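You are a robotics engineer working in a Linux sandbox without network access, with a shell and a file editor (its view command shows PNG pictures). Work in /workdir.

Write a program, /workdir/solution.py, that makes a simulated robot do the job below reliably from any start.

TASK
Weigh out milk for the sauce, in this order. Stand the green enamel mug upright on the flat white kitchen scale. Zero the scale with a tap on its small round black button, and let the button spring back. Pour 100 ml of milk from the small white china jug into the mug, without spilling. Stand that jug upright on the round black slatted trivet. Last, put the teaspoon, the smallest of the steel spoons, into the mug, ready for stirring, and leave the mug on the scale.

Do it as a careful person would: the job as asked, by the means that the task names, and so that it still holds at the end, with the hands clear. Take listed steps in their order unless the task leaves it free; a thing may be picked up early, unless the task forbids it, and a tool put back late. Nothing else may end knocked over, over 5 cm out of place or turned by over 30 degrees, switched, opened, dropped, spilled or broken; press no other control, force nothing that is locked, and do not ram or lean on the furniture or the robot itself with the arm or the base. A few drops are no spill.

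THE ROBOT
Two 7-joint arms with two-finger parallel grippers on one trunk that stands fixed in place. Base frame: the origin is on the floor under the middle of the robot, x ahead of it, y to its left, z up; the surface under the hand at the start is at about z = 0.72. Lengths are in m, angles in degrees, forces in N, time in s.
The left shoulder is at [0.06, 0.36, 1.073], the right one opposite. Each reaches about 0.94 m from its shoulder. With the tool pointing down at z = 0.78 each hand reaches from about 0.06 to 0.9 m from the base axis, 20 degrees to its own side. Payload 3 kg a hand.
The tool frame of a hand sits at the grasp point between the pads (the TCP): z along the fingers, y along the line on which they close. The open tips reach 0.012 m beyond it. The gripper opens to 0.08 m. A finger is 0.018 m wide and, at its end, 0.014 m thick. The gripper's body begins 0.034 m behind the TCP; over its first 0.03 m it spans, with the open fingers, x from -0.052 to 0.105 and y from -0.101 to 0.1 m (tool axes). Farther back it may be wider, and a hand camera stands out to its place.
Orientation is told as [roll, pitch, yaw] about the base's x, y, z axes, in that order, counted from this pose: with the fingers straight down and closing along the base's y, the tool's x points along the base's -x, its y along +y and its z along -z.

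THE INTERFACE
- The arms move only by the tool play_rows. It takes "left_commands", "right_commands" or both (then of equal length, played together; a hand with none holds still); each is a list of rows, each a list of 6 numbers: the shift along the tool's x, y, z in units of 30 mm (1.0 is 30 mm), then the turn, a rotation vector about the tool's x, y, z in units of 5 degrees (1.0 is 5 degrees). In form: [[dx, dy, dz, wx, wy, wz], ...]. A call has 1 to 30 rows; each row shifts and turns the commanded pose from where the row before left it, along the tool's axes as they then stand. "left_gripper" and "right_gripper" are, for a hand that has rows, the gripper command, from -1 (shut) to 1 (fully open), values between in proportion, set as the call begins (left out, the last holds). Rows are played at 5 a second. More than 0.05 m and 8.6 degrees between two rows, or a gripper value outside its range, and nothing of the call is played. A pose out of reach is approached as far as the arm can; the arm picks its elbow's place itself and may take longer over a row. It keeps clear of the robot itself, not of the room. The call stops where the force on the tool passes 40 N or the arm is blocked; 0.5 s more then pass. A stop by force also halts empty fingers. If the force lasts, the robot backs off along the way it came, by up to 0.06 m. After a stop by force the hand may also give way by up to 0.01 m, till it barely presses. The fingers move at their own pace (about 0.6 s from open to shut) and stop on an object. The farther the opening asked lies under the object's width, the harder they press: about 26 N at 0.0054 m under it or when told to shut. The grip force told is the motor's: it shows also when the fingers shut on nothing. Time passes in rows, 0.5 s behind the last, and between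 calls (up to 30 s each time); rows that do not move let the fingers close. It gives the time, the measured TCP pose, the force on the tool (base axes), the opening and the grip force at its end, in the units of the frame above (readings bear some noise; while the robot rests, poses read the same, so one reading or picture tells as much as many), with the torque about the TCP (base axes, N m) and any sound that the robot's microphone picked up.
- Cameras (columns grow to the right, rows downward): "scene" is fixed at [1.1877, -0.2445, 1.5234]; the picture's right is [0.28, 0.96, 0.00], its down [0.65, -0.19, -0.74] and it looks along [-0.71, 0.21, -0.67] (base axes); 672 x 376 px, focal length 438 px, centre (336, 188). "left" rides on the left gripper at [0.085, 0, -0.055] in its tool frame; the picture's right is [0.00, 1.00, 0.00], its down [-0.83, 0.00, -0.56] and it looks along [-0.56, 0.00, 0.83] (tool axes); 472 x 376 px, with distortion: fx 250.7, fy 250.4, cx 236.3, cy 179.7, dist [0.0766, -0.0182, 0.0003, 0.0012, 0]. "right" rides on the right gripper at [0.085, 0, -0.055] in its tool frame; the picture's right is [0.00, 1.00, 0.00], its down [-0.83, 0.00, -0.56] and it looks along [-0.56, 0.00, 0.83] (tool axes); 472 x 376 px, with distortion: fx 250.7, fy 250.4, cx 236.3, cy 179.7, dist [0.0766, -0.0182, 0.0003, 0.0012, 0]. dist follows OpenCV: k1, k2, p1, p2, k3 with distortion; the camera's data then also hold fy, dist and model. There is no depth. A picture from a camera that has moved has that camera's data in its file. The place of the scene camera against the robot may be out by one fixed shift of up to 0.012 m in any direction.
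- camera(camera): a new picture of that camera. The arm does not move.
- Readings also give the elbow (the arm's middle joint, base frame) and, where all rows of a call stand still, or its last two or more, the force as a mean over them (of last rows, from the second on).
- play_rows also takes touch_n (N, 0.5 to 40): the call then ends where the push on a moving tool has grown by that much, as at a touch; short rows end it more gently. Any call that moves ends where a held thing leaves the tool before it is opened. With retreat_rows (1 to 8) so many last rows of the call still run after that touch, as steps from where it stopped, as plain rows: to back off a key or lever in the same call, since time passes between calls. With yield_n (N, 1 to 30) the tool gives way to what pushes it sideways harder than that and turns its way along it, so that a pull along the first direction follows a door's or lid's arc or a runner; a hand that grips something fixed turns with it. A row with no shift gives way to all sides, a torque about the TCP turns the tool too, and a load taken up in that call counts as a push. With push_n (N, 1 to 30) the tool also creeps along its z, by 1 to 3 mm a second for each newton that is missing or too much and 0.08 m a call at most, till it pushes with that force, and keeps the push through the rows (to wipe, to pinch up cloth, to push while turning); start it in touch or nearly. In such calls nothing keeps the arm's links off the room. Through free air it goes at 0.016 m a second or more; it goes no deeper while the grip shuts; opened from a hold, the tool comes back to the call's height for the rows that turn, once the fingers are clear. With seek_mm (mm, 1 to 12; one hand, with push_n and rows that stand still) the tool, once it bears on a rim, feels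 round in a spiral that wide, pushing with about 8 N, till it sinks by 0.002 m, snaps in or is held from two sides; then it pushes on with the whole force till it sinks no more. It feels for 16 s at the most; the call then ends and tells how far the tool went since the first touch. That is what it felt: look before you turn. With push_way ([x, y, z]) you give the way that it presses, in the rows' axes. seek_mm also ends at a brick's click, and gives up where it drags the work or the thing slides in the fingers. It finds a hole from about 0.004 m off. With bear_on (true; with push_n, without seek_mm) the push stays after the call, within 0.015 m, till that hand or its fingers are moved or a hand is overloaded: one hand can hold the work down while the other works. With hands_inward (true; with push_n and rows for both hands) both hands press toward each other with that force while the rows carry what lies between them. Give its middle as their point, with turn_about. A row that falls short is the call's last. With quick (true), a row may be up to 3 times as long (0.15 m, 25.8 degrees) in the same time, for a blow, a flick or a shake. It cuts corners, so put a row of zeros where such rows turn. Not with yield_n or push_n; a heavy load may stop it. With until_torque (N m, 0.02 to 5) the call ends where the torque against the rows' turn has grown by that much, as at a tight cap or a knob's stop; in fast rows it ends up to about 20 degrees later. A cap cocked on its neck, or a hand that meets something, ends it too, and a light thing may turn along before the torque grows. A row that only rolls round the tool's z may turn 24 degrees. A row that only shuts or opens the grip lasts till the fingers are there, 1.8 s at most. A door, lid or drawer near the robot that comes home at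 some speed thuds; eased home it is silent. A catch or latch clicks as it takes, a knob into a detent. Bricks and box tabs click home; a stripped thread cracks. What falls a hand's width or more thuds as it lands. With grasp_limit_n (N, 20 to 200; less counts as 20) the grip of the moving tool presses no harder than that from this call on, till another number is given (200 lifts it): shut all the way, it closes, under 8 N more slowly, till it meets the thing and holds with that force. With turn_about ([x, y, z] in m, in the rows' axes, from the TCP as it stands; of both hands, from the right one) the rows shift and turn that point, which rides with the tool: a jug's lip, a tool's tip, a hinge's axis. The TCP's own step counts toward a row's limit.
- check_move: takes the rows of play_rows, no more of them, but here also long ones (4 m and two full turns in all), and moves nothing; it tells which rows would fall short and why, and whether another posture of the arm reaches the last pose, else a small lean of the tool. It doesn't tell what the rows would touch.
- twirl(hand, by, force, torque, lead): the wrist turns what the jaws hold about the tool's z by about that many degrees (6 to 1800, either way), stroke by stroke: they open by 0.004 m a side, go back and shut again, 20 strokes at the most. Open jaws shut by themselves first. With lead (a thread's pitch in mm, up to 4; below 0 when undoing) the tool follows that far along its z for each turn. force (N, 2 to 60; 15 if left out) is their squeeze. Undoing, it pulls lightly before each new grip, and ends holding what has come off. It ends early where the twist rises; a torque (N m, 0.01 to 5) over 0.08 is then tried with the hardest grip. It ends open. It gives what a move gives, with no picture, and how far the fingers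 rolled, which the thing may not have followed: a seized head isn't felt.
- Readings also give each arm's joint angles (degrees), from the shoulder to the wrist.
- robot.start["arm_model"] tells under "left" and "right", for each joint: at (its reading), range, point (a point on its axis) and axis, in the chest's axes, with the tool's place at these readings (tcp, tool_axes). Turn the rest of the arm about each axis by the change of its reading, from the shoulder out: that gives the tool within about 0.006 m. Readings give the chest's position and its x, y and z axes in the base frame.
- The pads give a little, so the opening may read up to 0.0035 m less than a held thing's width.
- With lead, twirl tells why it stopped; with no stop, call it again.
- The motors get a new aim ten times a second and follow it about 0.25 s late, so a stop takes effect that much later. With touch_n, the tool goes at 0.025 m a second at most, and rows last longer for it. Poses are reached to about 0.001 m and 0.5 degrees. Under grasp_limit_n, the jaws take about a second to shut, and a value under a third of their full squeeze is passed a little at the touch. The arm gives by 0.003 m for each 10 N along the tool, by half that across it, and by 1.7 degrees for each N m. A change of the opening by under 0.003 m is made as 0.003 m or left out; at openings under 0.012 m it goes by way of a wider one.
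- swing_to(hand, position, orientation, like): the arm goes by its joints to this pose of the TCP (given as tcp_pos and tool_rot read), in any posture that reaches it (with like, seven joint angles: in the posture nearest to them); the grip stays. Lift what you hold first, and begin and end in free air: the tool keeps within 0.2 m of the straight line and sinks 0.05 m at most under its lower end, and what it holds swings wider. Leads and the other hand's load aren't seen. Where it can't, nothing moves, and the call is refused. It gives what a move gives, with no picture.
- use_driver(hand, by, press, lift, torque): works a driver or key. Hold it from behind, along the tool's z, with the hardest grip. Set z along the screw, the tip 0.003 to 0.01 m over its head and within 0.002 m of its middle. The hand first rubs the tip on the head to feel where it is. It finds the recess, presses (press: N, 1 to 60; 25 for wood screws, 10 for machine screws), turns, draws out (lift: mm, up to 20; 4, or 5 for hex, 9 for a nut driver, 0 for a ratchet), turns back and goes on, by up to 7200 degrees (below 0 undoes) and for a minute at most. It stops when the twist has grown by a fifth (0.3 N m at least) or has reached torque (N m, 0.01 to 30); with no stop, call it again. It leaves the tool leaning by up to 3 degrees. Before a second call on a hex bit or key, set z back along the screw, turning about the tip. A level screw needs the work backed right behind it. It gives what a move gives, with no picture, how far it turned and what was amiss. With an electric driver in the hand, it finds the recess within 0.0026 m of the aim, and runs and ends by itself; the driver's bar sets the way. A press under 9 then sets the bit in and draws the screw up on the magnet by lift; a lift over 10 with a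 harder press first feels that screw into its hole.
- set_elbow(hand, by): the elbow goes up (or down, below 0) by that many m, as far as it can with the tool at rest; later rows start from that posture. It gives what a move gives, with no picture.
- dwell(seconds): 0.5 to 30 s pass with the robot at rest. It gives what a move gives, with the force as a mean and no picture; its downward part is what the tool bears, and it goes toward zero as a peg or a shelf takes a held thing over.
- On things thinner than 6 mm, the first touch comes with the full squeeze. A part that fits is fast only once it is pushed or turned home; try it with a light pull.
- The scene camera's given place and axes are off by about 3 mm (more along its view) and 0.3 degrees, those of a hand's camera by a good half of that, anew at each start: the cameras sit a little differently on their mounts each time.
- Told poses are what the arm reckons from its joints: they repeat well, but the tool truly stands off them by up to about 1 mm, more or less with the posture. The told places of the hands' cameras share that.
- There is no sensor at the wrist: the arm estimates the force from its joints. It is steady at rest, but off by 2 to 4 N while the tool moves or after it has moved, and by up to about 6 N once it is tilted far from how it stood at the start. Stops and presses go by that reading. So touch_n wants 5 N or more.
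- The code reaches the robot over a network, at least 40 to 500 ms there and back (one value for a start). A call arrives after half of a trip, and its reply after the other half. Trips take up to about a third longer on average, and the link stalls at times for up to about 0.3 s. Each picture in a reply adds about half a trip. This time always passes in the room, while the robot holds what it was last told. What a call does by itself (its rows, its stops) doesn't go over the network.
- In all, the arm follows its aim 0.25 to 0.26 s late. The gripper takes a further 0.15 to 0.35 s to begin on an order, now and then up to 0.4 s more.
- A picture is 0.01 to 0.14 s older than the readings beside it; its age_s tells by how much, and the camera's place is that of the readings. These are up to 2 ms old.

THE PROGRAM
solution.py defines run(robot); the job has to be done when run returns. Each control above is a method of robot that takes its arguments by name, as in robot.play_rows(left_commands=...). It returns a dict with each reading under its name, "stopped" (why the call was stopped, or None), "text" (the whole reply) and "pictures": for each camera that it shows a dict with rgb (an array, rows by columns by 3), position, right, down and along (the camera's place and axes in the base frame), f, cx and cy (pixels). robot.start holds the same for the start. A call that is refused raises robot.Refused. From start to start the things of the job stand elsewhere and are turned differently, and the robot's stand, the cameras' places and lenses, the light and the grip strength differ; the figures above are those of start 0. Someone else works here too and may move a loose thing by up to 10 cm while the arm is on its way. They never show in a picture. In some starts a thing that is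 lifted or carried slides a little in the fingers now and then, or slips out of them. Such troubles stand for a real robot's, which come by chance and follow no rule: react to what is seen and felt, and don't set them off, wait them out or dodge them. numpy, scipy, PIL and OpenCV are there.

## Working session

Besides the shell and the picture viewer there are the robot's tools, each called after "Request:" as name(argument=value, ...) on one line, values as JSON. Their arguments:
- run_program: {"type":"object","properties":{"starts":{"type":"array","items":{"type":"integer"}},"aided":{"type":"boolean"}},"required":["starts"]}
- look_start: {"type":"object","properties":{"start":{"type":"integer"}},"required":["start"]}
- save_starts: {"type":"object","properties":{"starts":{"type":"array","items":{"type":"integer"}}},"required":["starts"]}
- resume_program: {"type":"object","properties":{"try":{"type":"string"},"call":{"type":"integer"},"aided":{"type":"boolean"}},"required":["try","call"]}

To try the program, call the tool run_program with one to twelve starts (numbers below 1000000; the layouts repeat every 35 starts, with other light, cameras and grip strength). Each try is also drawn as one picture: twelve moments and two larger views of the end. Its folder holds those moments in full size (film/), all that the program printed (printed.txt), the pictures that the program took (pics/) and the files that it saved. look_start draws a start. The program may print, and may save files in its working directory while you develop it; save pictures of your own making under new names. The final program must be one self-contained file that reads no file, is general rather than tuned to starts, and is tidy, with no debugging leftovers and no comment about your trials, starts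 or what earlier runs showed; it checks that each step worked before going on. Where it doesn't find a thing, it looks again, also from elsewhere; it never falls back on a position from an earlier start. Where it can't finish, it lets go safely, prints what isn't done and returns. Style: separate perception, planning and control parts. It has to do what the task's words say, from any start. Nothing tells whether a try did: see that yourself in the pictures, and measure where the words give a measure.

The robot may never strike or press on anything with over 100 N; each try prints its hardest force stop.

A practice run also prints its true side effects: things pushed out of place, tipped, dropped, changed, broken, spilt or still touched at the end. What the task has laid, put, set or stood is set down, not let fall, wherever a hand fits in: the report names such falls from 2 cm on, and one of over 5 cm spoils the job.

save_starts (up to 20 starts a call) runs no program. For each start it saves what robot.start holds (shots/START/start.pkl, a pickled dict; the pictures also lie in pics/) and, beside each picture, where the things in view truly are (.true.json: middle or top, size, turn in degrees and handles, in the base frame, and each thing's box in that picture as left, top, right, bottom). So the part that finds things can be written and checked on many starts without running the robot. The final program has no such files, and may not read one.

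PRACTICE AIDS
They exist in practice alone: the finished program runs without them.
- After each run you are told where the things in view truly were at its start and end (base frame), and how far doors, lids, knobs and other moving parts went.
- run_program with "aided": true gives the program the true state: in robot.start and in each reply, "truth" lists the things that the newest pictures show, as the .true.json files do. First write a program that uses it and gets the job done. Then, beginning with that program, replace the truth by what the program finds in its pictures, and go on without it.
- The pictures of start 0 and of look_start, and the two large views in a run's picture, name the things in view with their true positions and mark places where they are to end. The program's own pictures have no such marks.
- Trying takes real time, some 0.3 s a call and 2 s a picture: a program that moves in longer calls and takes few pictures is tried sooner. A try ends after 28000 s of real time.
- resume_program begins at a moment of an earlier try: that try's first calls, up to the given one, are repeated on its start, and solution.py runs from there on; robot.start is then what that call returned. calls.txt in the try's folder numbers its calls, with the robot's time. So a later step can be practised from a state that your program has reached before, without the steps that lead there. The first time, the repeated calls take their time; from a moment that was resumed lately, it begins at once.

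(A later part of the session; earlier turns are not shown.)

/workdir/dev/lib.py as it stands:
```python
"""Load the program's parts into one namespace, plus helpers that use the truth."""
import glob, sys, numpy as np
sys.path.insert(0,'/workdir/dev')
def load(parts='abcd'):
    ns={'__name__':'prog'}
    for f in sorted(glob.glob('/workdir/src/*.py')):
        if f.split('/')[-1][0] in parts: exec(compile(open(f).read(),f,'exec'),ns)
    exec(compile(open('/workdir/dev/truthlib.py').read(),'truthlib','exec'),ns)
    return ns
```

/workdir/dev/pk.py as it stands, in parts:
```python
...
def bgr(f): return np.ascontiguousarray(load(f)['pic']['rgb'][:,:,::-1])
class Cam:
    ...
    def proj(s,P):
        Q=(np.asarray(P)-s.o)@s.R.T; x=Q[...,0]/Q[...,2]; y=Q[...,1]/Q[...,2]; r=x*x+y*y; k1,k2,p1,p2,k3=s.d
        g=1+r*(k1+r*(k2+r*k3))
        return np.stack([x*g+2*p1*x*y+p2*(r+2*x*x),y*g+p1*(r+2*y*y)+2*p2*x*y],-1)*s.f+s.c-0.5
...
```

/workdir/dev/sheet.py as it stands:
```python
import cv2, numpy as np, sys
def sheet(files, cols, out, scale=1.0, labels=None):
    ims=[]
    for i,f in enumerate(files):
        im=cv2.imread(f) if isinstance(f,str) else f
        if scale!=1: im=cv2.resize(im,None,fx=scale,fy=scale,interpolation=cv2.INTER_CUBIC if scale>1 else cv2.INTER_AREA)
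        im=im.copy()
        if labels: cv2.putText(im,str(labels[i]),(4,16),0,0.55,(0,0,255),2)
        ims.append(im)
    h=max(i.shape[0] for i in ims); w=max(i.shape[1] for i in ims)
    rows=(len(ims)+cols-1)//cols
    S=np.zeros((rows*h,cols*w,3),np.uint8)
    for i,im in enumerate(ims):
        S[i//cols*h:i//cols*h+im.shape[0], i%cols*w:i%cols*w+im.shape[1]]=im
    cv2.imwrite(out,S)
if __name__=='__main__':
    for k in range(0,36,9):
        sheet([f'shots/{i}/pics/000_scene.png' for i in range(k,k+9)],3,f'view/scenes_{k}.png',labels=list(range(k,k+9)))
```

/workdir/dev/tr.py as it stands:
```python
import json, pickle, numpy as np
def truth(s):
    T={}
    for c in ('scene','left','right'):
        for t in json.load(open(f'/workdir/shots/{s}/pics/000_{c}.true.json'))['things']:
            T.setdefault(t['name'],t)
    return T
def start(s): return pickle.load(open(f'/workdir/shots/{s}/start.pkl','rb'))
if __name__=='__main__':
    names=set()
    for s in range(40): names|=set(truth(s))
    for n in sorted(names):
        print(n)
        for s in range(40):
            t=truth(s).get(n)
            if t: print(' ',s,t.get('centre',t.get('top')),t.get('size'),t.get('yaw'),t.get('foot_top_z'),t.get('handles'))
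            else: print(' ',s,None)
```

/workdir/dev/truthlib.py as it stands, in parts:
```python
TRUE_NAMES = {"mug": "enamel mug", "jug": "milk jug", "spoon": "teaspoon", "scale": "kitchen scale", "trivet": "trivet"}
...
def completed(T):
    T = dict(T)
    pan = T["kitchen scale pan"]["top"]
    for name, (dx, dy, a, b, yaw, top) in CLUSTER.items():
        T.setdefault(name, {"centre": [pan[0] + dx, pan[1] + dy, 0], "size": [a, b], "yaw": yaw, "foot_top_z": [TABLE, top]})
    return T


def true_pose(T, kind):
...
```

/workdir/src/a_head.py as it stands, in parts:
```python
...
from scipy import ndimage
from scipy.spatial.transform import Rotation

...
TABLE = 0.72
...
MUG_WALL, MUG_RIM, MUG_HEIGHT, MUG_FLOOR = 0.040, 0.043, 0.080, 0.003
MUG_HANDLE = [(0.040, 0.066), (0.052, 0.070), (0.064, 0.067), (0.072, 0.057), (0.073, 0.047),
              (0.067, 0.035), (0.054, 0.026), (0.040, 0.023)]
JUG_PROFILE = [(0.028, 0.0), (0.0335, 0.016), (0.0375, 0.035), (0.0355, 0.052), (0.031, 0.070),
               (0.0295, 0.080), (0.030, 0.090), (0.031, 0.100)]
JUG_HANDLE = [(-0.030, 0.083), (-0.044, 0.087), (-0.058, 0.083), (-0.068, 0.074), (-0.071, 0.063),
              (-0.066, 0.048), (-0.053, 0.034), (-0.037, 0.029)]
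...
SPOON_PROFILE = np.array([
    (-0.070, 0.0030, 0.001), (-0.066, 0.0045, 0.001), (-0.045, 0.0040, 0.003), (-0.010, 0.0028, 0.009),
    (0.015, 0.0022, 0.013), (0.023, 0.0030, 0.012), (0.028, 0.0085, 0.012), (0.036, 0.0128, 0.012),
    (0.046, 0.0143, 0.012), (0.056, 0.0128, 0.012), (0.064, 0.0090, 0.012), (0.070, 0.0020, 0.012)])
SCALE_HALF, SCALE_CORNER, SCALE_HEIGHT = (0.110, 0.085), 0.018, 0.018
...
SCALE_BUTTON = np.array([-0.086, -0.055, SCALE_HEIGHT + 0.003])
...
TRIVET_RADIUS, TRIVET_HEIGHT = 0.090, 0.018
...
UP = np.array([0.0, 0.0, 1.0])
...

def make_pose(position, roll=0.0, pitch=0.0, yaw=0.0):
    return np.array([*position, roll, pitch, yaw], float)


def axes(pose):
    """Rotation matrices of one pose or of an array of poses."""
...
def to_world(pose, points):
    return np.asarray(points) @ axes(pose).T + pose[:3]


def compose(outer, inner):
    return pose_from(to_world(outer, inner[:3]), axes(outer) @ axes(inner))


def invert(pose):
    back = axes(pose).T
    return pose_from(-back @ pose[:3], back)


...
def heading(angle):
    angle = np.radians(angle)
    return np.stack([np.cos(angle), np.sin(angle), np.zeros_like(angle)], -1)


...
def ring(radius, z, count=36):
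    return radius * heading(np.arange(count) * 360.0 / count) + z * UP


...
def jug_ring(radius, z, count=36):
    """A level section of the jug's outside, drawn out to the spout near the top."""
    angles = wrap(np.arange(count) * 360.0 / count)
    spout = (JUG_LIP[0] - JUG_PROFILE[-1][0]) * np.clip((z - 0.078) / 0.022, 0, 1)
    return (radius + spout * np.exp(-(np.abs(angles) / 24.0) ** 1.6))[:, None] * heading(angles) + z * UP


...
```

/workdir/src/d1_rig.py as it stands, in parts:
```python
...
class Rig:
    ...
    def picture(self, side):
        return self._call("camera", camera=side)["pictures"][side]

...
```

View /workdir/view/a.png

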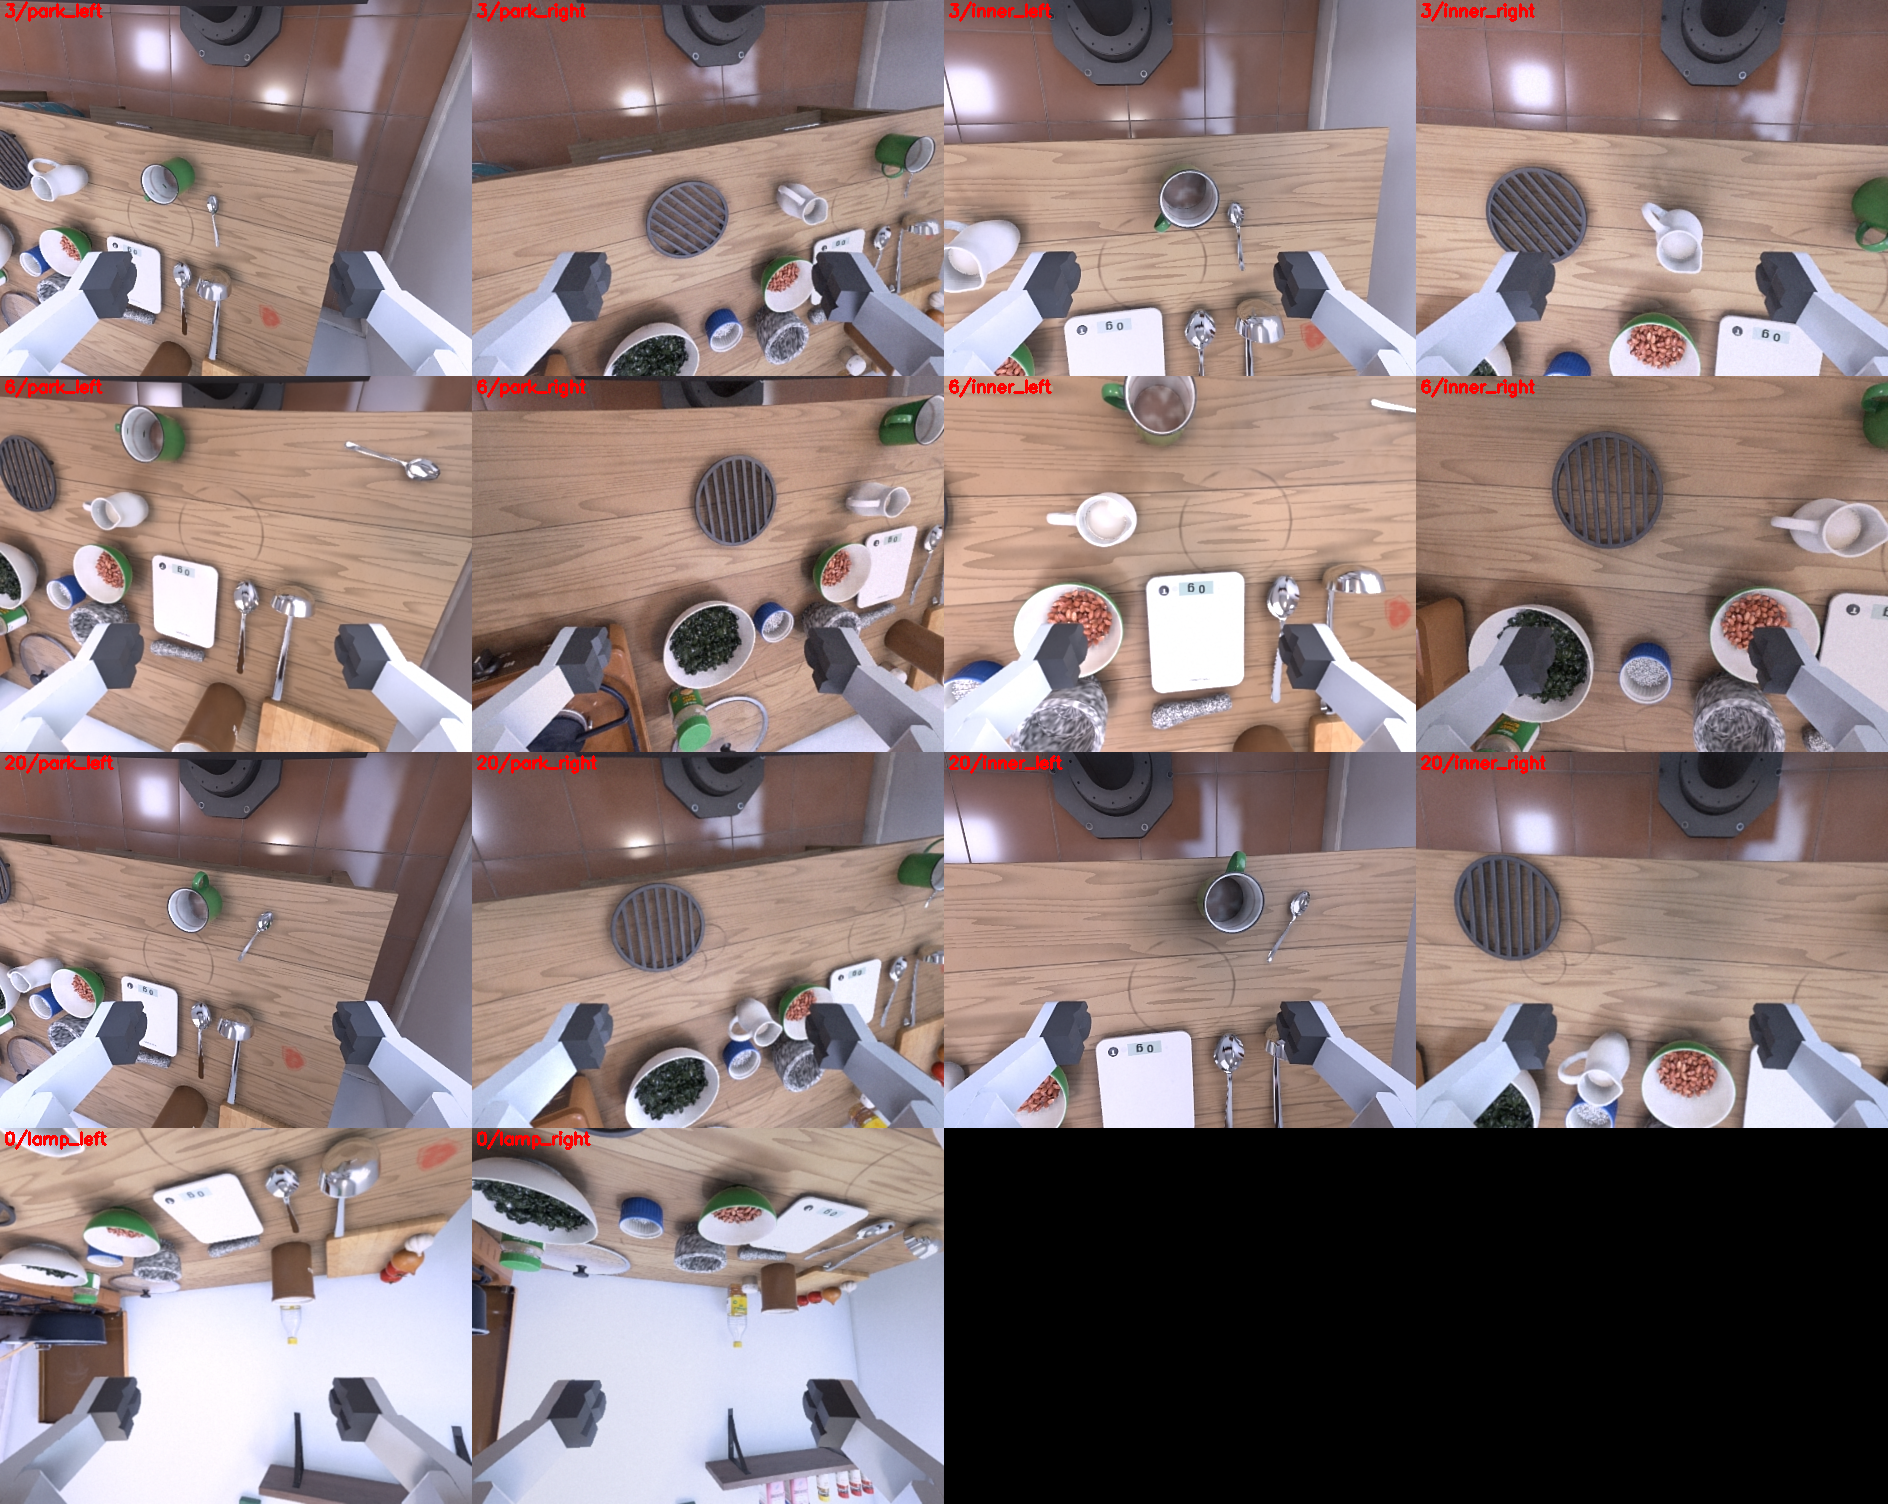

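```bash
cd /workdir/dev && cat > data.py <<'EOF'
import glob,pickle
from tr import truth,start
def starts_data(rng=range(40)):
    for s in rng:
        st=start(s)
        for c in ('left','right'): yield s,'start_'+c,st['pictures'][c],st
SURV=(0,2,3,5,6,14,17,20,22,27)
def survey_data(rng=SURV):
    for s in rng:
        for t in ('park','inner'):
            for c in ('left','right'):
                d=pickle.load(open(f'/workdir/runs/007_start{s}/{t}_{c}.pkl','rb')); yield s,f'{t}_{c}',d['pic'],d['state']
EOF
cat > t_col.py <<'EOF'
from lib import load
globals().update(load('abc'))
from data import *
from pk import Cam
np.set_printoptions(precision=2,suppress=True,linewidth=220)
for s,tag,pic,st in survey_data():
    T=completed(truth(s)); c=Cam(pic); th={k:true_pose(T,k) for k in TRUE_NAMES}
    L=np.log(cv2.GaussianBlur(pic['rgb'].astype(np.float32),(0,0),0.8)+6)
    F=np.dstack([L[...,0]-L[...,2],L[...,1]-(L[...,0]+L[...,2])/2,L.mean(2)])
    def samp(P):
        p=np.round(c.proj(P)).astype(int); ok=(p[:,0]>=0)&(p[:,0]<472)&(p[:,1]>=0)&(p[:,1]<376)&((p[:,1]<245)|(abs(p[:,0]-236)<90))
        return F[p[ok,1],p[ok,0]]
    sc=th['scale']; g=np.random.default_rng(0)
    wood=samp(np.c_[g.uniform(sc[0]-0.38,sc[0]-0.14,3000),g.uniform(-0.6,sc[1]+0.45,3000),np.full(3000,0.72)])
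    white=samp(to_world(sc,np.c_[g.uniform(-0.05,0.08,300),g.uniform(-0.07,0.07,300),np.full(300,0.018)]))
    jug=samp(to_world(th['jug'],np.vstack([ring(0.025,z) for z in (0.03,0.05,0.07,0.09)])))
    tri=samp(to_world(th['trivet'],ring(0.086,0.018,90)))
    m=lambda a: np.median(a,0) if len(a)>20 else np.zeros(3)
    print(s,tag.ljust(11),'wood',m(wood),np.percentile(wood[:,0],[15,30,70,90]),'scale',m(white),'jug',m(jug),np.percentile(jug[:,0],90).round(2) if len(jug) else '','tri',m(tri))
EOF
python t_col.py
```

```text
0 park_left   wood [ 0.26 -0.03  5.12] [0.04 0.24 0.27 0.29] scale [-0.03 -0.03  5.54] jug [-0.1  -0.05  5.46] -0.07 tri [ 0.   -0.07  4.64]
0 park_right  wood [ 0.2  -0.03  5.15] [-0.01  0.18  0.21  0.22] scale [-0.02 -0.    5.55] jug [-0.09 -0.04  5.23] -0.06 tri [-0.15 -0.07  4.89]
0 inner_left  wood [ 0.23 -0.03  5.14] [0.09 0.21 0.25 0.27] scale [-0.03 -0.03  5.54] jug [-0.05 -0.04  5.45] 0.01 tri [0. 0. 0.]
0 inner_right wood [ 0.2  -0.02  4.92] [0.1  0.18 0.22 0.24] scale [0. 0. 0.] jug [-0.09 -0.04  5.2 ] -0.04 tri [-0.14 -0.07  4.48]
2 park_left   wood [ 0.33 -0.02  5.05] [0.04 0.3  0.35 0.37] scale [-0.01 -0.04  5.55] jug [-0.09 -0.03  5.31] -0.02 tri [ 0.03 -0.07  4.48]
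2 park_right  wood [ 0.31 -0.02  4.8 ] [0.11 0.27 0.33 0.36] scale [-0.04 -0.04  5.25] jug [-0.   -0.03  4.97] 0.1 tri [ 0.03 -0.05  4.51]
2 inner_left  wood [ 0.27 -0.02  5.03] [0.22 0.25 0.3  0.36] scale [-0.01 -0.04  5.55] jug [-0.02 -0.04  5.38] 0.09 tri [0. 0. 0.]
2 inner_right wood [ 0.31 -0.01  4.74] [0.19 0.27 0.34 0.37] scale [0. 0. 0.] jug [-0.05 -0.02  4.92] 0.0 tri [ 0.03 -0.05  4.31]
3 park_left   wood [ 0.27 -0.03  5.08] [-0.04  0.25  0.29  0.31] scale [-0.05 -0.04  5.52] jug [-0.1  -0.06  5.43] -0.07 tri [-0.06 -0.09  4.54]
3 park_right  wood [ 0.24 -0.04  5.08] [0.01 0.19 0.25 0.28] scale [0. 0. 0.] jug [-0.06 -0.06  5.21] -0.03 tri [-0.11 -0.09  4.82]
3 inner_left  wood [ 0.25 -0.03  5.12] [0.19 0.23 0.27 0.29] scale [-0.03 -0.03  5.53] jug [-0.1  -0.06  5.45] -0.07 tri [0. 0. 0.]
3 inner_right wood [ 0.24 -0.04  5.14] [0.   0.21 0.25 0.28] scale [-0.05 -0.04  5.52] jug [-0.08 -0.05  5.39] -0.04 tri [-0.11 -0.08  4.77]
5 park_left   wood [ 0.32 -0.03  5.  ] [0.27 0.3  0.33 0.34] scale [-0.04 -0.05  5.51] jug [-0.06 -0.05  5.39] -0.04 tri [0. 0. 0.]
5 park_right  wood [ 0.19 -0.05  5.07] [0.04 0.16 0.21 0.23] scale [-0.09 -0.04  5.5 ] jug [-0.07 -0.06  5.2 ] -0.04 tri [-0.11 -0.08  4.67]
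5 inner_left  wood [ 0.27 -0.03  4.91] [0.22 0.25 0.31 0.33] scale [-0.05 -0.05  5.43] jug [0. 0. 0.]  tri [0. 0. 0.]
5 inner_right wood [ 0.21 -0.04  5.02] [0.15 0.2  0.22 0.24] scale [0. 0. 0.] jug [-0.13 -0.05  5.43] -0.11 tri [-0.15 -0.08  4.51]
6 park_left   wood [ 0.33 -0.04  5.06] [0.08 0.29 0.35 0.37] scale [ 0.   -0.02  5.56] jug [-0.02 -0.04  5.37] 0.04 tri [ 0.1  -0.08  4.61]
6 park_right  wood [ 0.31 -0.05  5.06] [0.07 0.27 0.33 0.35] scale [-0.02 -0.06  5.52] jug [ 0.02 -0.06  5.19] 0.07 tri [ 0.   -0.08  4.84]
6 inner_left  wood [ 0.29 -0.04  5.16] [0.25 0.27 0.33 0.36] scale [0.   0.   5.56] jug [ 0.03 -0.04  5.43] 0.08 tri [0. 0. 0.]
6 inner_right wood [ 0.33 -0.04  4.9 ] [0.2  0.29 0.34 0.36] scale [0. 0. 0.] jug [ 0.03 -0.06  5.21] 0.1 tri [-0.01 -0.08  4.47]
14 park_left   wood [ 0.28 -0.03  5.04] [0.17 0.27 0.3  0.31] scale [-0.04 -0.03  5.53] jug [-0.08 -0.04  5.33] -0.04 tri [-0.06 -0.06  4.56]
14 park_right  wood [ 0.26 -0.03  5.06] [0.03 0.22 0.28 0.3 ] scale [-0.07 -0.04  5.5 ] jug [-0.04 -0.04  5.21] -0.0 tri [-0.05 -0.06  4.79]
14 inner_left  wood [ 0.25 -0.03  4.94] [0.2  0.23 0.27 0.31] scale [-0.14 -0.05  5.44] jug [-0.11 -0.05  5.33] -0.07 tri [0. 0. 0.]
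14 inner_right wood [ 0.27 -0.02  4.98] [0.16 0.25 0.28 0.3 ] scale [0. 0. 0.] jug [-0.06 -0.03  5.32] -0.0 tri [-0.06 -0.06  4.59]
17 park_left   wood [ 0.31 -0.03  5.06] [0.25 0.29 0.32 0.34] scale [-0.04 -0.05  5.53] jug [-0.07 -0.04  5.36] -0.03 tri [0. 0. 0.]
17 park_right  wood [ 0.27 -0.04  5.01] [0.07 0.25 0.29 0.31] scale [-0.04 -0.05  5.45] jug [-0.01 -0.06  5.18] 0.05 tri [-0.06 -0.09  4.56]
17 inner_left  wood [ 0.27 -0.03  4.98] [0.22 0.24 0.3  0.33] scale [-0.07 -0.06  5.49] jug [0. 0. 0.]  tri [0. 0. 0.]
17 inner_right wood [ 0.29 -0.04  4.94] [0.12 0.26 0.3  0.31] scale [0. 0. 0.] jug [-0.03 -0.05  5.29] 0.04 tri [-0.05 -0.09  4.5 ]
20 park_left   wood [ 0.27 -0.05  5.06] [0.25 0.26 0.28 0.3 ] scale [-0.04 -0.03  5.53] jug [-0.1  -0.06  5.43] -0.07 tri [0. 0. 0.]
20 park_right  wood [ 0.23 -0.04  5.09] [0.17 0.22 0.24 0.26] scale [-0.05 -0.02  5.53] jug [-0.06 -0.05  5.23] -0.02 tri [-0.08 -0.07  4.78]
20 inner_left  wood [ 0.24 -0.05  5.05] [0.18 0.22 0.26 0.28] scale [-0.07 -0.05  5.51] jug [0. 0. 0.]  tri [0. 0. 0.]
20 inner_right wood [ 0.23 -0.03  5.04] [0.17 0.2  0.25 0.27] scale [0. 0. 0.] jug [-0.08 -0.05  5.37] -0.03 tri [-0.09 -0.08  4.59]
22 park_left   wood [ 0.28 -0.02  5.  ] [0.21 0.27 0.3  0.32] scale [-0.11 -0.04  5.49] jug [-0.13 -0.03  5.26] -0.09 tri [0. 0. 0.]
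22 park_right  wood [ 0.27 -0.03  4.98] [0.05 0.23 0.29 0.31] scale [-0.09 -0.05  5.45] jug [-0.   -0.04  5.1 ] 0.05 tri [-0.06 -0.07  4.62]
22 inner_left  wood [ 0.22 -0.02  4.98] [0.15 0.19 0.27 0.31] scale [-0.09 -0.04  5.5 ] jug [-0.09 -0.03  5.33] 0.01 tri [0. 0. 0.]
22 inner_right wood [ 0.28 -0.03  4.9 ] [0.04 0.25 0.3  0.32] scale [0. 0. 0.] jug [ 0.   -0.03  5.21] 0.1 tri [-0.09 -0.07  4.49]
27 park_left   wood [ 0.19 -0.04  5.06] [0.14 0.18 0.2  0.22] scale [-0.11 -0.04  5.49] jug [-0.2  -0.06  5.4 ] -0.17 tri [0. 0. 0.]
27 park_right  wood [ 0.21 -0.04  5.07] [0.04 0.19 0.23 0.25] scale [0. 0. 0.] jug [-0.06 -0.05  5.13] 0.01 tri [-0.12 -0.08  4.68]
27 inner_left  wood [ 0.16 -0.04  5.08] [0.13 0.14 0.17 0.2 ] scale [-0.12 -0.04  5.47] jug [0. 0. 0.]  tri [0. 0. 0.]
27 inner_right wood [ 0.21 -0.03  5.04] [-0.01  0.19  0.24  0.27] scale [0. 0. 0.] jug [-0.11 -0.04  5.3 ] -0.1 tri [-0.08 -0.08  4.55]
```

```bash
cd /workdir && ls runs/006_start13 runs/004_start9 | tr '\n' ' '; python -c "
import sys,glob; sys.path.insert(0,'dev')
from sheet import sheet
from pk import *
fs=sorted(glob.glob('runs/006_start13/t*_right.pkl'))[:4]+sorted(glob.glob('runs/004_start9/[mj]*.pkl'))+['runs/004_start9/b0_left.pkl','runs/004_start9/b2_left.pkl','runs/005_start9/p60_right.pkl','runs/005_start9/p66b_left.pkl','runs/003_start0/sp0_left.pkl','runs/003_start0/sp1_left.pkl']
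sheet([bgr(f) for f in fs],5,'view/a.png',0.85,labels=[f[14:-4] for f in fs])
"
```

```text
runs/004_start9: b0_left.pkl b1_left.pkl b2_left.pkl b3_left.pkl calls.txt film film.png j0_right.pkl j1_right.pkl j2_right.pkl j3_right.pkl m0_left.pkl m1_left.pkl m2_left.pkl m3_left.pkl m4_left.pkl m5_left.pkl p20_left.pkl pics printed.txt solution.py  runs/006_start13: calls.txt film film.png pics printed.txt solution.py t0_15_right.pkl t0_32_right.pkl t0back_right.pkl t0lift_right.pkl t0pre_right.pkl t1_15_right.pkl t1_32_right.pkl t1back_right.pkl t1lift_right.pkl t1pre_right.pkl t2_15_right.pkl t2_32_right.pkl t2back_right.pkl t2lift_right.pkl t2pre_right.pkl t3_15_right.pkl t3_32_right.pkl t3back_right.pkl t3lift_right.pkl t3pre_right.pkl t4_15_right.pkl t4_32_right.pkl t4back_right.pkl t4lift_right.pkl t4pre_right.pkl t5_15_right.pkl t5_32_right.pkl t5back_right.pkl t5lift_right.pkl t5pre_right.pkl t6_15_right.pkl t6_32_right.pkl t6back_right.pkl t6lift_right.pkl t6pre_right.pkl 
```

View /workdir/view/a.png

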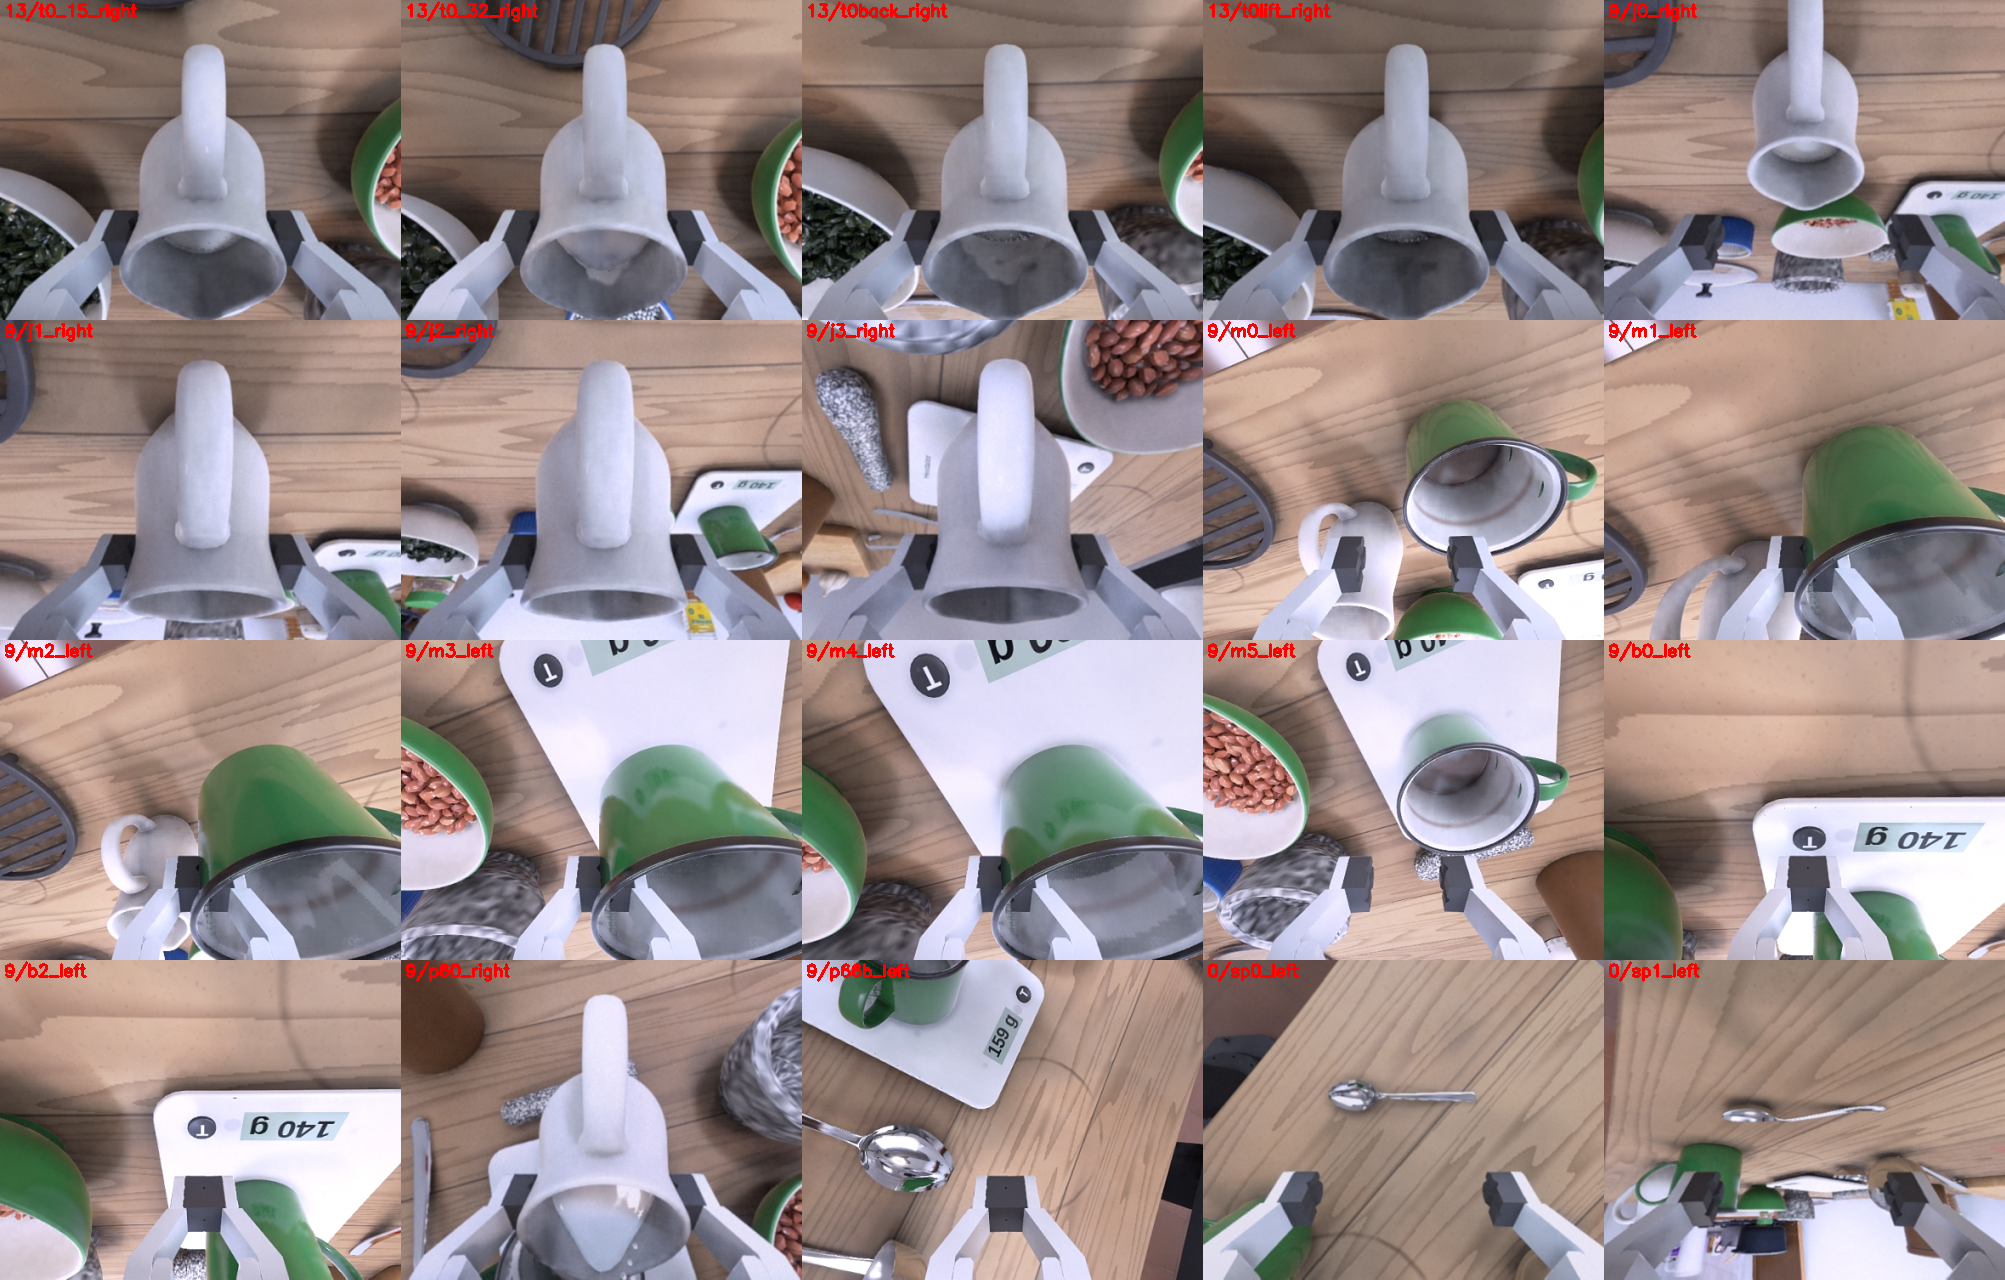

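```bash
cd /workdir && cat > src/b1_see.py <<'EOF'


# ======================================================================================
# Perception
# ======================================================================================

class View:
    """A picture from a hand's camera, with the geometry to look up points of the room in it."""

    def __init__(self, picture, hand, opening):
        self.origin = np.array(picture["position"], float)
        self.axes = np.array([picture[name] for name in ("right", "down", "along")], float)
        self.focal = np.array([picture["f"], picture.get("fy", picture["f"])], float)
        self.centre = np.array([picture["cx"], picture["cy"]], float) - 0.5
        self.lens = [float(k) for k in picture.get("dist", np.zeros(5))]
        self.rgb = np.asarray(picture["rgb"], np.float32)
        red, green, blue = np.moveaxis(np.log(cv2.GaussianBlur(self.rgb, (0, 0), 0.6) + 6), 2, 0)
        shown = np.ones(red.shape, np.float32)
        for side, piece in product((1, -1), FINGER_PIECES):
            corners = self.project(to_world(hand, (piece + [0, opening / 2, 0]) * [1, side, 1]))
            cv2.fillConvexPoly(shown, cv2.convexHull(corners.round().astype(np.int32)), 0)
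        # Coolness, greenness and lightness; their differences do not depend on the light's colour.
        self.tones = np.dstack([blue - red, green - (red + blue) / 2, (red + green + blue) / 3,
                                cv2.erode(shown, np.ones((5, 5)))])

    def project(self, points):
        local = ((points - self.origin) @ self.axes.T).astype(np.float32)
        x, y = np.moveaxis(np.clip(local[..., :2] / np.maximum(local[..., 2:], 1e-3), -1.3, 1.3), -1, 0)
        k1, k2, p1, p2, k3 = self.lens
        rr = x * x + y * y
        gain = 1 + rr * (k1 + rr * (k2 + rr * k3)) + 2 * (p1 * y + p2 * x)
        return (np.stack([x * gain + p2 * rr, y * gain + p1 * rr], -1) * self.focal + self.centre).astype(np.float32)

    def sample(self, image, points):
        """The image's values at a two-dimensional array of points; zero outside the picture."""
        return cv2.remap(image, self.project(points), None, cv2.INTER_LINEAR)

    def pixel_size(self, point):
        return np.linalg.norm(point[:3] - self.origin) / self.focal[0]

    def outline(self, pieces, spacing):
        """Points on the outline of a union of convex pieces, and the outward directions there."""
        local = (pieces - self.origin) @ self.axes.T
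        depth = np.maximum(local[..., 2], 0.01)
        flat = np.clip(local[..., :2] / depth[..., None], -3, 3)
        low, high = np.clip([flat.min((0, 1)), flat.max((0, 1))], -1.1, 1.1)
        zoom = 400 / max((high - low).max(), 0.01)
        canvas = np.zeros((408, 408), np.uint8)
        for piece in ((flat - low) * zoom + 4) * 16:
            cv2.fillConvexPoly(canvas, cv2.convexHull(piece.astype(np.int32)), 1, shift=4)
        step = max(2, int(spacing / depth.mean() * zoom))
        found = [np.zeros((0, 4))]
        for chain in cv2.findContours(canvas, cv2.RETR_LIST, cv2.CHAIN_APPROX_NONE)[0]:
            chain = chain[:, 0]
            along = (np.roll(chain, -4, 0) - np.roll(chain, 4, 0))[::step]
            if len(chain) > 30:
                found.append(np.c_[(chain[::step] - 4) / zoom + low, -along[:, 1], along[:, 0]])
        found = np.vstack(found)
        nearest = cKDTree(flat.reshape(-1, 2)).query(found[:, :2])[1]
        points = np.c_[found[:, :2], np.ones(len(found))] * depth.reshape(-1, 1)[nearest]
        outward = found[:, 2:] / np.maximum(np.linalg.norm(found[:, 2:], axis=1, keepdims=True), 1e-6)
        return points @ self.axes + self.origin, outward @ self.axes[:2]


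def joined(sections):
    """Convex pieces that link each section of a shape to the next."""
    return np.array([np.vstack(pair) for pair in zip(sections, sections[1:])])


def strap(curve, half_width, half_thickness):
    """Pieces of a handle that follows a curve in the x-z plane."""
    curve = np.array(curve)
    knots = np.arange(len(curve))
    path = CubicSpline(knots, curve)(np.linspace(0, knots[-1], 2 * len(curve)))
    blob = np.array([(x, y, z) for x, z in half_thickness * ring(1, 0, 12)[:, :2] for y in (-half_width, half_width, 0)])
    return joined([blob + [x, 0, z] for x, z in path])


def slab(half, corner, low, high):
    arcs = ring(1, 0, 36) @ axes(make_pose((0, 0, 0), yaw=5)).T
    rim = corner * arcs + np.sign(arcs) * [half[0] - corner, half[1] - corner, 0]
    rim = np.vstack([np.linspace(a, b, 6, endpoint=False) for a, b in zip(rim, np.roll(rim, -1, 0))])
    return joined([rim + low * UP, rim + high * UP])


BEAD = np.array([(x, y, z) for x, y, z in product((-1, 0, 1), repeat=3) if x or y or z], float)
BEAD /= np.linalg.norm(BEAD, axis=1, keepdims=True)
FINGER_PIECES = [np.array(list(product((-0.010, 0.010), (-0.001, 0.016), (-0.013, 0.012)))),
                 np.array([(x, y, z) for x in (-0.012, 0.012)
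                           for y, z in ((0, 0.008), (0.017, 0), (0.031, 0.035), (0.033, 0.07), (0.003, 0.07))])]

# How tones rise from outside an outline to inside it: weights of coolness, greenness, lightness.
PALE, DARK, GREEN, STEEL, SHADED = np.array([(4, 0, 1.5), (1, 0, -4), (1, 7, -0.8), (6, 0, 0), (0, 0, -6)], float)

# A look has outlines (convex pieces, tone weights, share of the score), and a beacon: pairs of
# points inside and outside the thing, the same from any side, around the given point.
Look = namedtuple("Look", "outlines beacon_at inside outside beacon_tone least_score")
LOOKS = {
    "mug": Look(
        [(np.vstack([joined([ring(MUG_WALL - 0.002, 0), ring(MUG_WALL, 0.006), ring(MUG_WALL, 0.04),
                             ring(MUG_WALL, MUG_HEIGHT - 0.005), ring(MUG_RIM, MUG_HEIGHT - 0.002)]),
                     strap(MUG_HANDLE, 0.006, 0.0022)]), GREEN, 0.5),
         (joined([0.002 * BEAD + point for point in ring(MUG_RIM - 0.002, MUG_HEIGHT - 0.002)[np.arange(37) % 36]]),
          DARK, 0.5)],
        0, np.tile(ring(0.041, 0.078, 16), (2, 1)), np.vstack([ring(0.034, 0.078, 16), ring(0.048, 0.078, 16)]),
        DARK, 0.4),
    "jug": Look(
        [(np.vstack([joined([jug_ring(radius, z) for radius, z in JUG_PROFILE]), strap(JUG_HANDLE, 0.006, 0.0045)]),
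          PALE, 0.85),
         (jug_ring(JUG_PROFILE[-1][0] - 0.003, 0.1)[None], SHADED, 0.15)],
        0, np.vstack([ring(0.026, z, 10) for z in (0.02, 0.05, 0.09)]),
        np.vstack([ring(0.056, z, 10) for z in (0.0, 0.05, 0.11)]), PALE, 0.4),
    "spoon": Look(
        [(joined([ring(1, 0, 8)[:, [2, 0, 1]] * [0, half, 0.001] + [x, 0, z] for x, half, z in SPOON_PROFILE]),
          STEEL, 1.0)],
        0.046, np.vstack([ring(0.004, 0.01, 8), ring(0.009, 0.01, 16)]), ring(0.029, 0.005, 24), STEEL, 0.4),
    "scale": Look(
        [(slab(SCALE_HALF, SCALE_CORNER, 0.004, SCALE_HEIGHT), PALE, 0.7),
         ((SCALE_BUTTON + ring(0.009, -0.0005))[None], DARK, 0.3)],
        0, np.vstack([ring(0.035, 0.018, 8), ring(0.072, 0.018, 16)]), ring(0.135, 0.0, 24), PALE, 0.4),
    "trivet": Look(
        [(joined([ring(TRIVET_RADIUS, TRIVET_HEIGHT - 0.008, 72), ring(TRIVET_RADIUS, TRIVET_HEIGHT, 72)]), DARK, 1.0)],
        0, ring(0.085, 0.016, 24), ring(0.105, 0.0, 24), DARK, 0.4),
}
Sighting = namedtuple("Sighting", "score pose")


def contrast(view, inside, outside, weights):
    """For each row of point pairs: summed agreement with the expected tone steps, and pairs seen."""
    inner, outer = view.sample(view.tones, inside), view.sample(view.tones, outside)
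    seen = np.minimum(inner[..., 3], outer[..., 3]) > 0.999
    return (np.tanh((inner - outer)[..., :3] @ weights) * seen).sum(-1), seen.sum(-1)


def outline_scores(kind, views, pose, reach, frame=None, shifts=np.zeros((1, 6))):
    """How well the thing's outlines lie on edges, for each shift of its pose within the frame."""
    frame = pose if frame is None else frame
    turns = axes(frame) @ axes(shifts) @ axes(frame).T
    pivots = to_world(frame, shifts[:, :3])[:, None]
    score = np.zeros(len(shifts))
    for pieces, weights, share in LOOKS[kind].outlines:
        agreement, seen, most = 0, 0, 1
        for view in views:
            points, outward = view.outline(to_world(pose, pieces), max(0.002, 2.5 * view.pixel_size(pose)))
            if len(points):
                width = max(reach, 1.2 * view.pixel_size(pose))
                pair = [(points + by * outward - frame[:3]) @ turns.transpose(0, 2, 1) + pivots
                        for by in (-min(width, 0.002), width)]
                more, count = contrast(view, *pair, weights)
                agreement, seen, most = agreement + more, seen + count, max(most, len(points))
        score += share * agreement / np.maximum(seen, 0.4 * most)
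    return score


def fit(kind, views, pose, frame=None, free=(0, 1, 5), span=(0.012, 12.0), rounds=4):
    """Slide and turn a pose, along the free coordinates of a frame, till its outlines fit best."""
    grid = np.array(list(product(np.linspace(-1, 1, 7), repeat=len(free))))
    shifts = np.zeros((len(grid), 6))
    shifts[:, free] = grid * np.repeat(span, 3)[list(free)]
    for stage in range(rounds):
        pivot = pose if frame is None else frame
        scaled = shifts / 2.2 ** stage
        scores = outline_scores(kind, views, pose, max(0.0012, span[0] / 2.5 / 2 ** stage), pivot, scaled)
        weights = np.exp((scores - scores.max()) / 0.01)
        pose = compose(compose(pivot, weights @ scaled / weights.sum()), compose(invert(pivot), pose))
    return Sighting(outline_scores(kind, views, pose, 0.002)[0], pose)


def beacons(kind, views, foot, centre, half, count):
    """The likeliest places for a thing within a box."""
    look = LOOKS[kind]
    spacing = 0.005 if kind in ("mug", "spoon") else 0.008
    xs, ys = (c + np.arange(-h, h, spacing) for c, h in zip(centre, half))
    places = np.array(list(product(xs, ys, [foot])))
    agreement, seen = np.zeros((2, len(places)))
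    for view, part in product(views, np.array_split(np.arange(len(places)), len(places) // 8000 + 1)):
        more, pairs = contrast(view, places[part, None] + look.inside, places[part, None] + look.outside, look.beacon_tone)
        agreement[part] += more
        seen[part] += pairs
    scores = (agreement / (seen + 0.5 * len(look.inside))).reshape(len(xs), len(ys))
    peaks = np.flatnonzero((scores == ndimage.maximum_filter(scores, 9)) & (scores > 0.12))
    return places[peaks[np.argsort(-scores.flat[peaks])[:count]]]


def search(kind, views, foot=TABLE, centre=(0.58, 0.0), half=(0.42, 0.68), count=5):
    """The best fit of a thing that stands within a box, turned any way."""
    look, sightings = LOOKS[kind], [Sighting(0, None)]
    for place in beacons(kind, views, foot, centre, half, count):
        showing = [view for view in views if view.sample(view.tones, place + ring(0.03, 0.02, 6)[None])[..., 3].any()]
        poses = [make_pose(place - look.beacon_at * heading(yaw), yaw=yaw)
                 for yaw in range(0, 360, {"trivet": 360, "spoon": 10}.get(kind, 15))]
        for _ in range(2):
            scores = [outline_scores(kind, showing, pose, 0.006)[0] for pose in poses]
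            sighting = fit(kind, showing, poses[np.argmax(scores)], rounds=2)
            sightings.append(sighting)
            anchor = to_world(sighting.pose, [look.beacon_at, 0, 0])
            poses = [make_pose(anchor - look.beacon_at * heading(pose[5]), yaw=pose[5]) for pose in poses]
            if sighting.score < 0.2:
                break
    best = max(sightings, key=lambda sighting: sighting.score)
    return best if best.pose is None else fit(kind, views, best.pose, span=(0.005, 6.0), rounds=3)
EOF
sed -i 's/^from scipy.spatial.transform import Rotation/from scipy.interpolate import CubicSpline\nfrom scipy.spatial import cKDTree\nfrom scipy.spatial.transform import Rotation/' src/a_head.py
cat >> dev/truthlib.py <<'EOF'


def view_of(pic, state, side):
    return View(pic, np.r_[state[side + "_tcp_pos"], state[side + "_tool_rot"]], state[side + "_gripper_width"])


def load_view(f):
    import pickle
    d = pickle.load(open(f, "rb"))
    return view_of(d["pic"], d["state"], "left" if "left" in f.split("/")[-1] else "right"), d


def drawn(view, things, zoom=2):
    im = cv2.resize(view.rgb[:, :, ::-1].astype(np.uint8), None, fx=zoom, fy=zoom, interpolation=cv2.INTER_CUBIC)
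    for c in cv2.findContours((view.tones[..., 3] < 0.5).astype(np.uint8), cv2.RETR_LIST, cv2.CHAIN_APPROX_NONE)[0]:
        cv2.polylines(im, [c * zoom], True, (0, 255, 255))
    for kind, pose in things:
        if pose is None:
            continue
        for pieces, w, share in LOOKS[kind].outlines:
            P, N = view.outline(to_world(pose, pieces), 2 * view.pixel_size(pose))
            for p in view.project(P):
                cv2.circle(im, tuple(int(round(x * 16)) for x in (p + 0.5) * zoom - 0.5), 10, (0, 0, 255), -1, shift=4)
    return im
EOF
cat > dev/t_ov.py <<'EOF'
from lib import load
globals().update(load('abc'))
from sheet import sheet
np.set_printoptions(precision=4,suppress=True,linewidth=220)
ims=[]
for f,kind in (('003_start0/jug0_right','jug'),('003_start0/jug3_right','jug'),('003_start0/jug8_left','jug'),('003_start0/mug1_left','mug'),('004_start9/m0_left','mug'),('003_start0/sp0_left','spoon'),('003_start0/sp1_left','spoon'),('003_start0/sc0_left','scale'),('003_start0/tri1_right','trivet')):
    v,d=load_view(f'/workdir/runs/{f}.pkl'); T={t['name']:t for t in d['truth']}
    if kind=='scale': T=completed(T)
    p=true_pose(T,kind); r=fit(kind,[v],p); print(f,outline_scores(kind,[v],p,0.002),r.score,r.pose-p)
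    ims.append(drawn(v,[(kind,r.pose)])[:640,140:800])
sheet(ims,3,'/workdir/view/a.png')
EOF
cd dev; python t_ov.py
```

```text
003_start0/jug0_right [0.7789] 0.8896625669946349 [ 0.0005 -0.0012  0.      0.     -0.      0.5732]
003_start0/jug3_right [0.481] 0.5382021924044194 [ 0.0018  0.0002  0.      0.     -0.      4.1855]
003_start0/jug8_left [0.4321] 0.5926430091294757 [ 0.0035 -0.0031  0.      0.     -0.      0.0492]
003_start0/mug1_left [0.4622] 0.5236661643995504 [ 0.0011  0.0008  0.      0.     -0.     -3.0368]
004_start9/m0_left [0.2102] 0.3102558611675873 [ 0.0057  0.0009  0.      0.     -0.      2.5412]
003_start0/sp0_left [0.8278] 0.9206417118364442 [ 0.0008 -0.0011  0.      0.     -0.      0.284 ]
003_start0/sp1_left [0.846] 0.8738315382743784 [ 0.0007 -0.      0.      0.     -0.     -1.0087]
003_start0/sc0_left [0.9158] 0.9286246267353191 [ 0.0007 -0.0003  0.      0.     -0.      0.0285]
003_start0/tri1_right [0.3891] 0.7592856226104603 [-0.0015 -0.0017  0.      0.     -0.     -1.8251]
```

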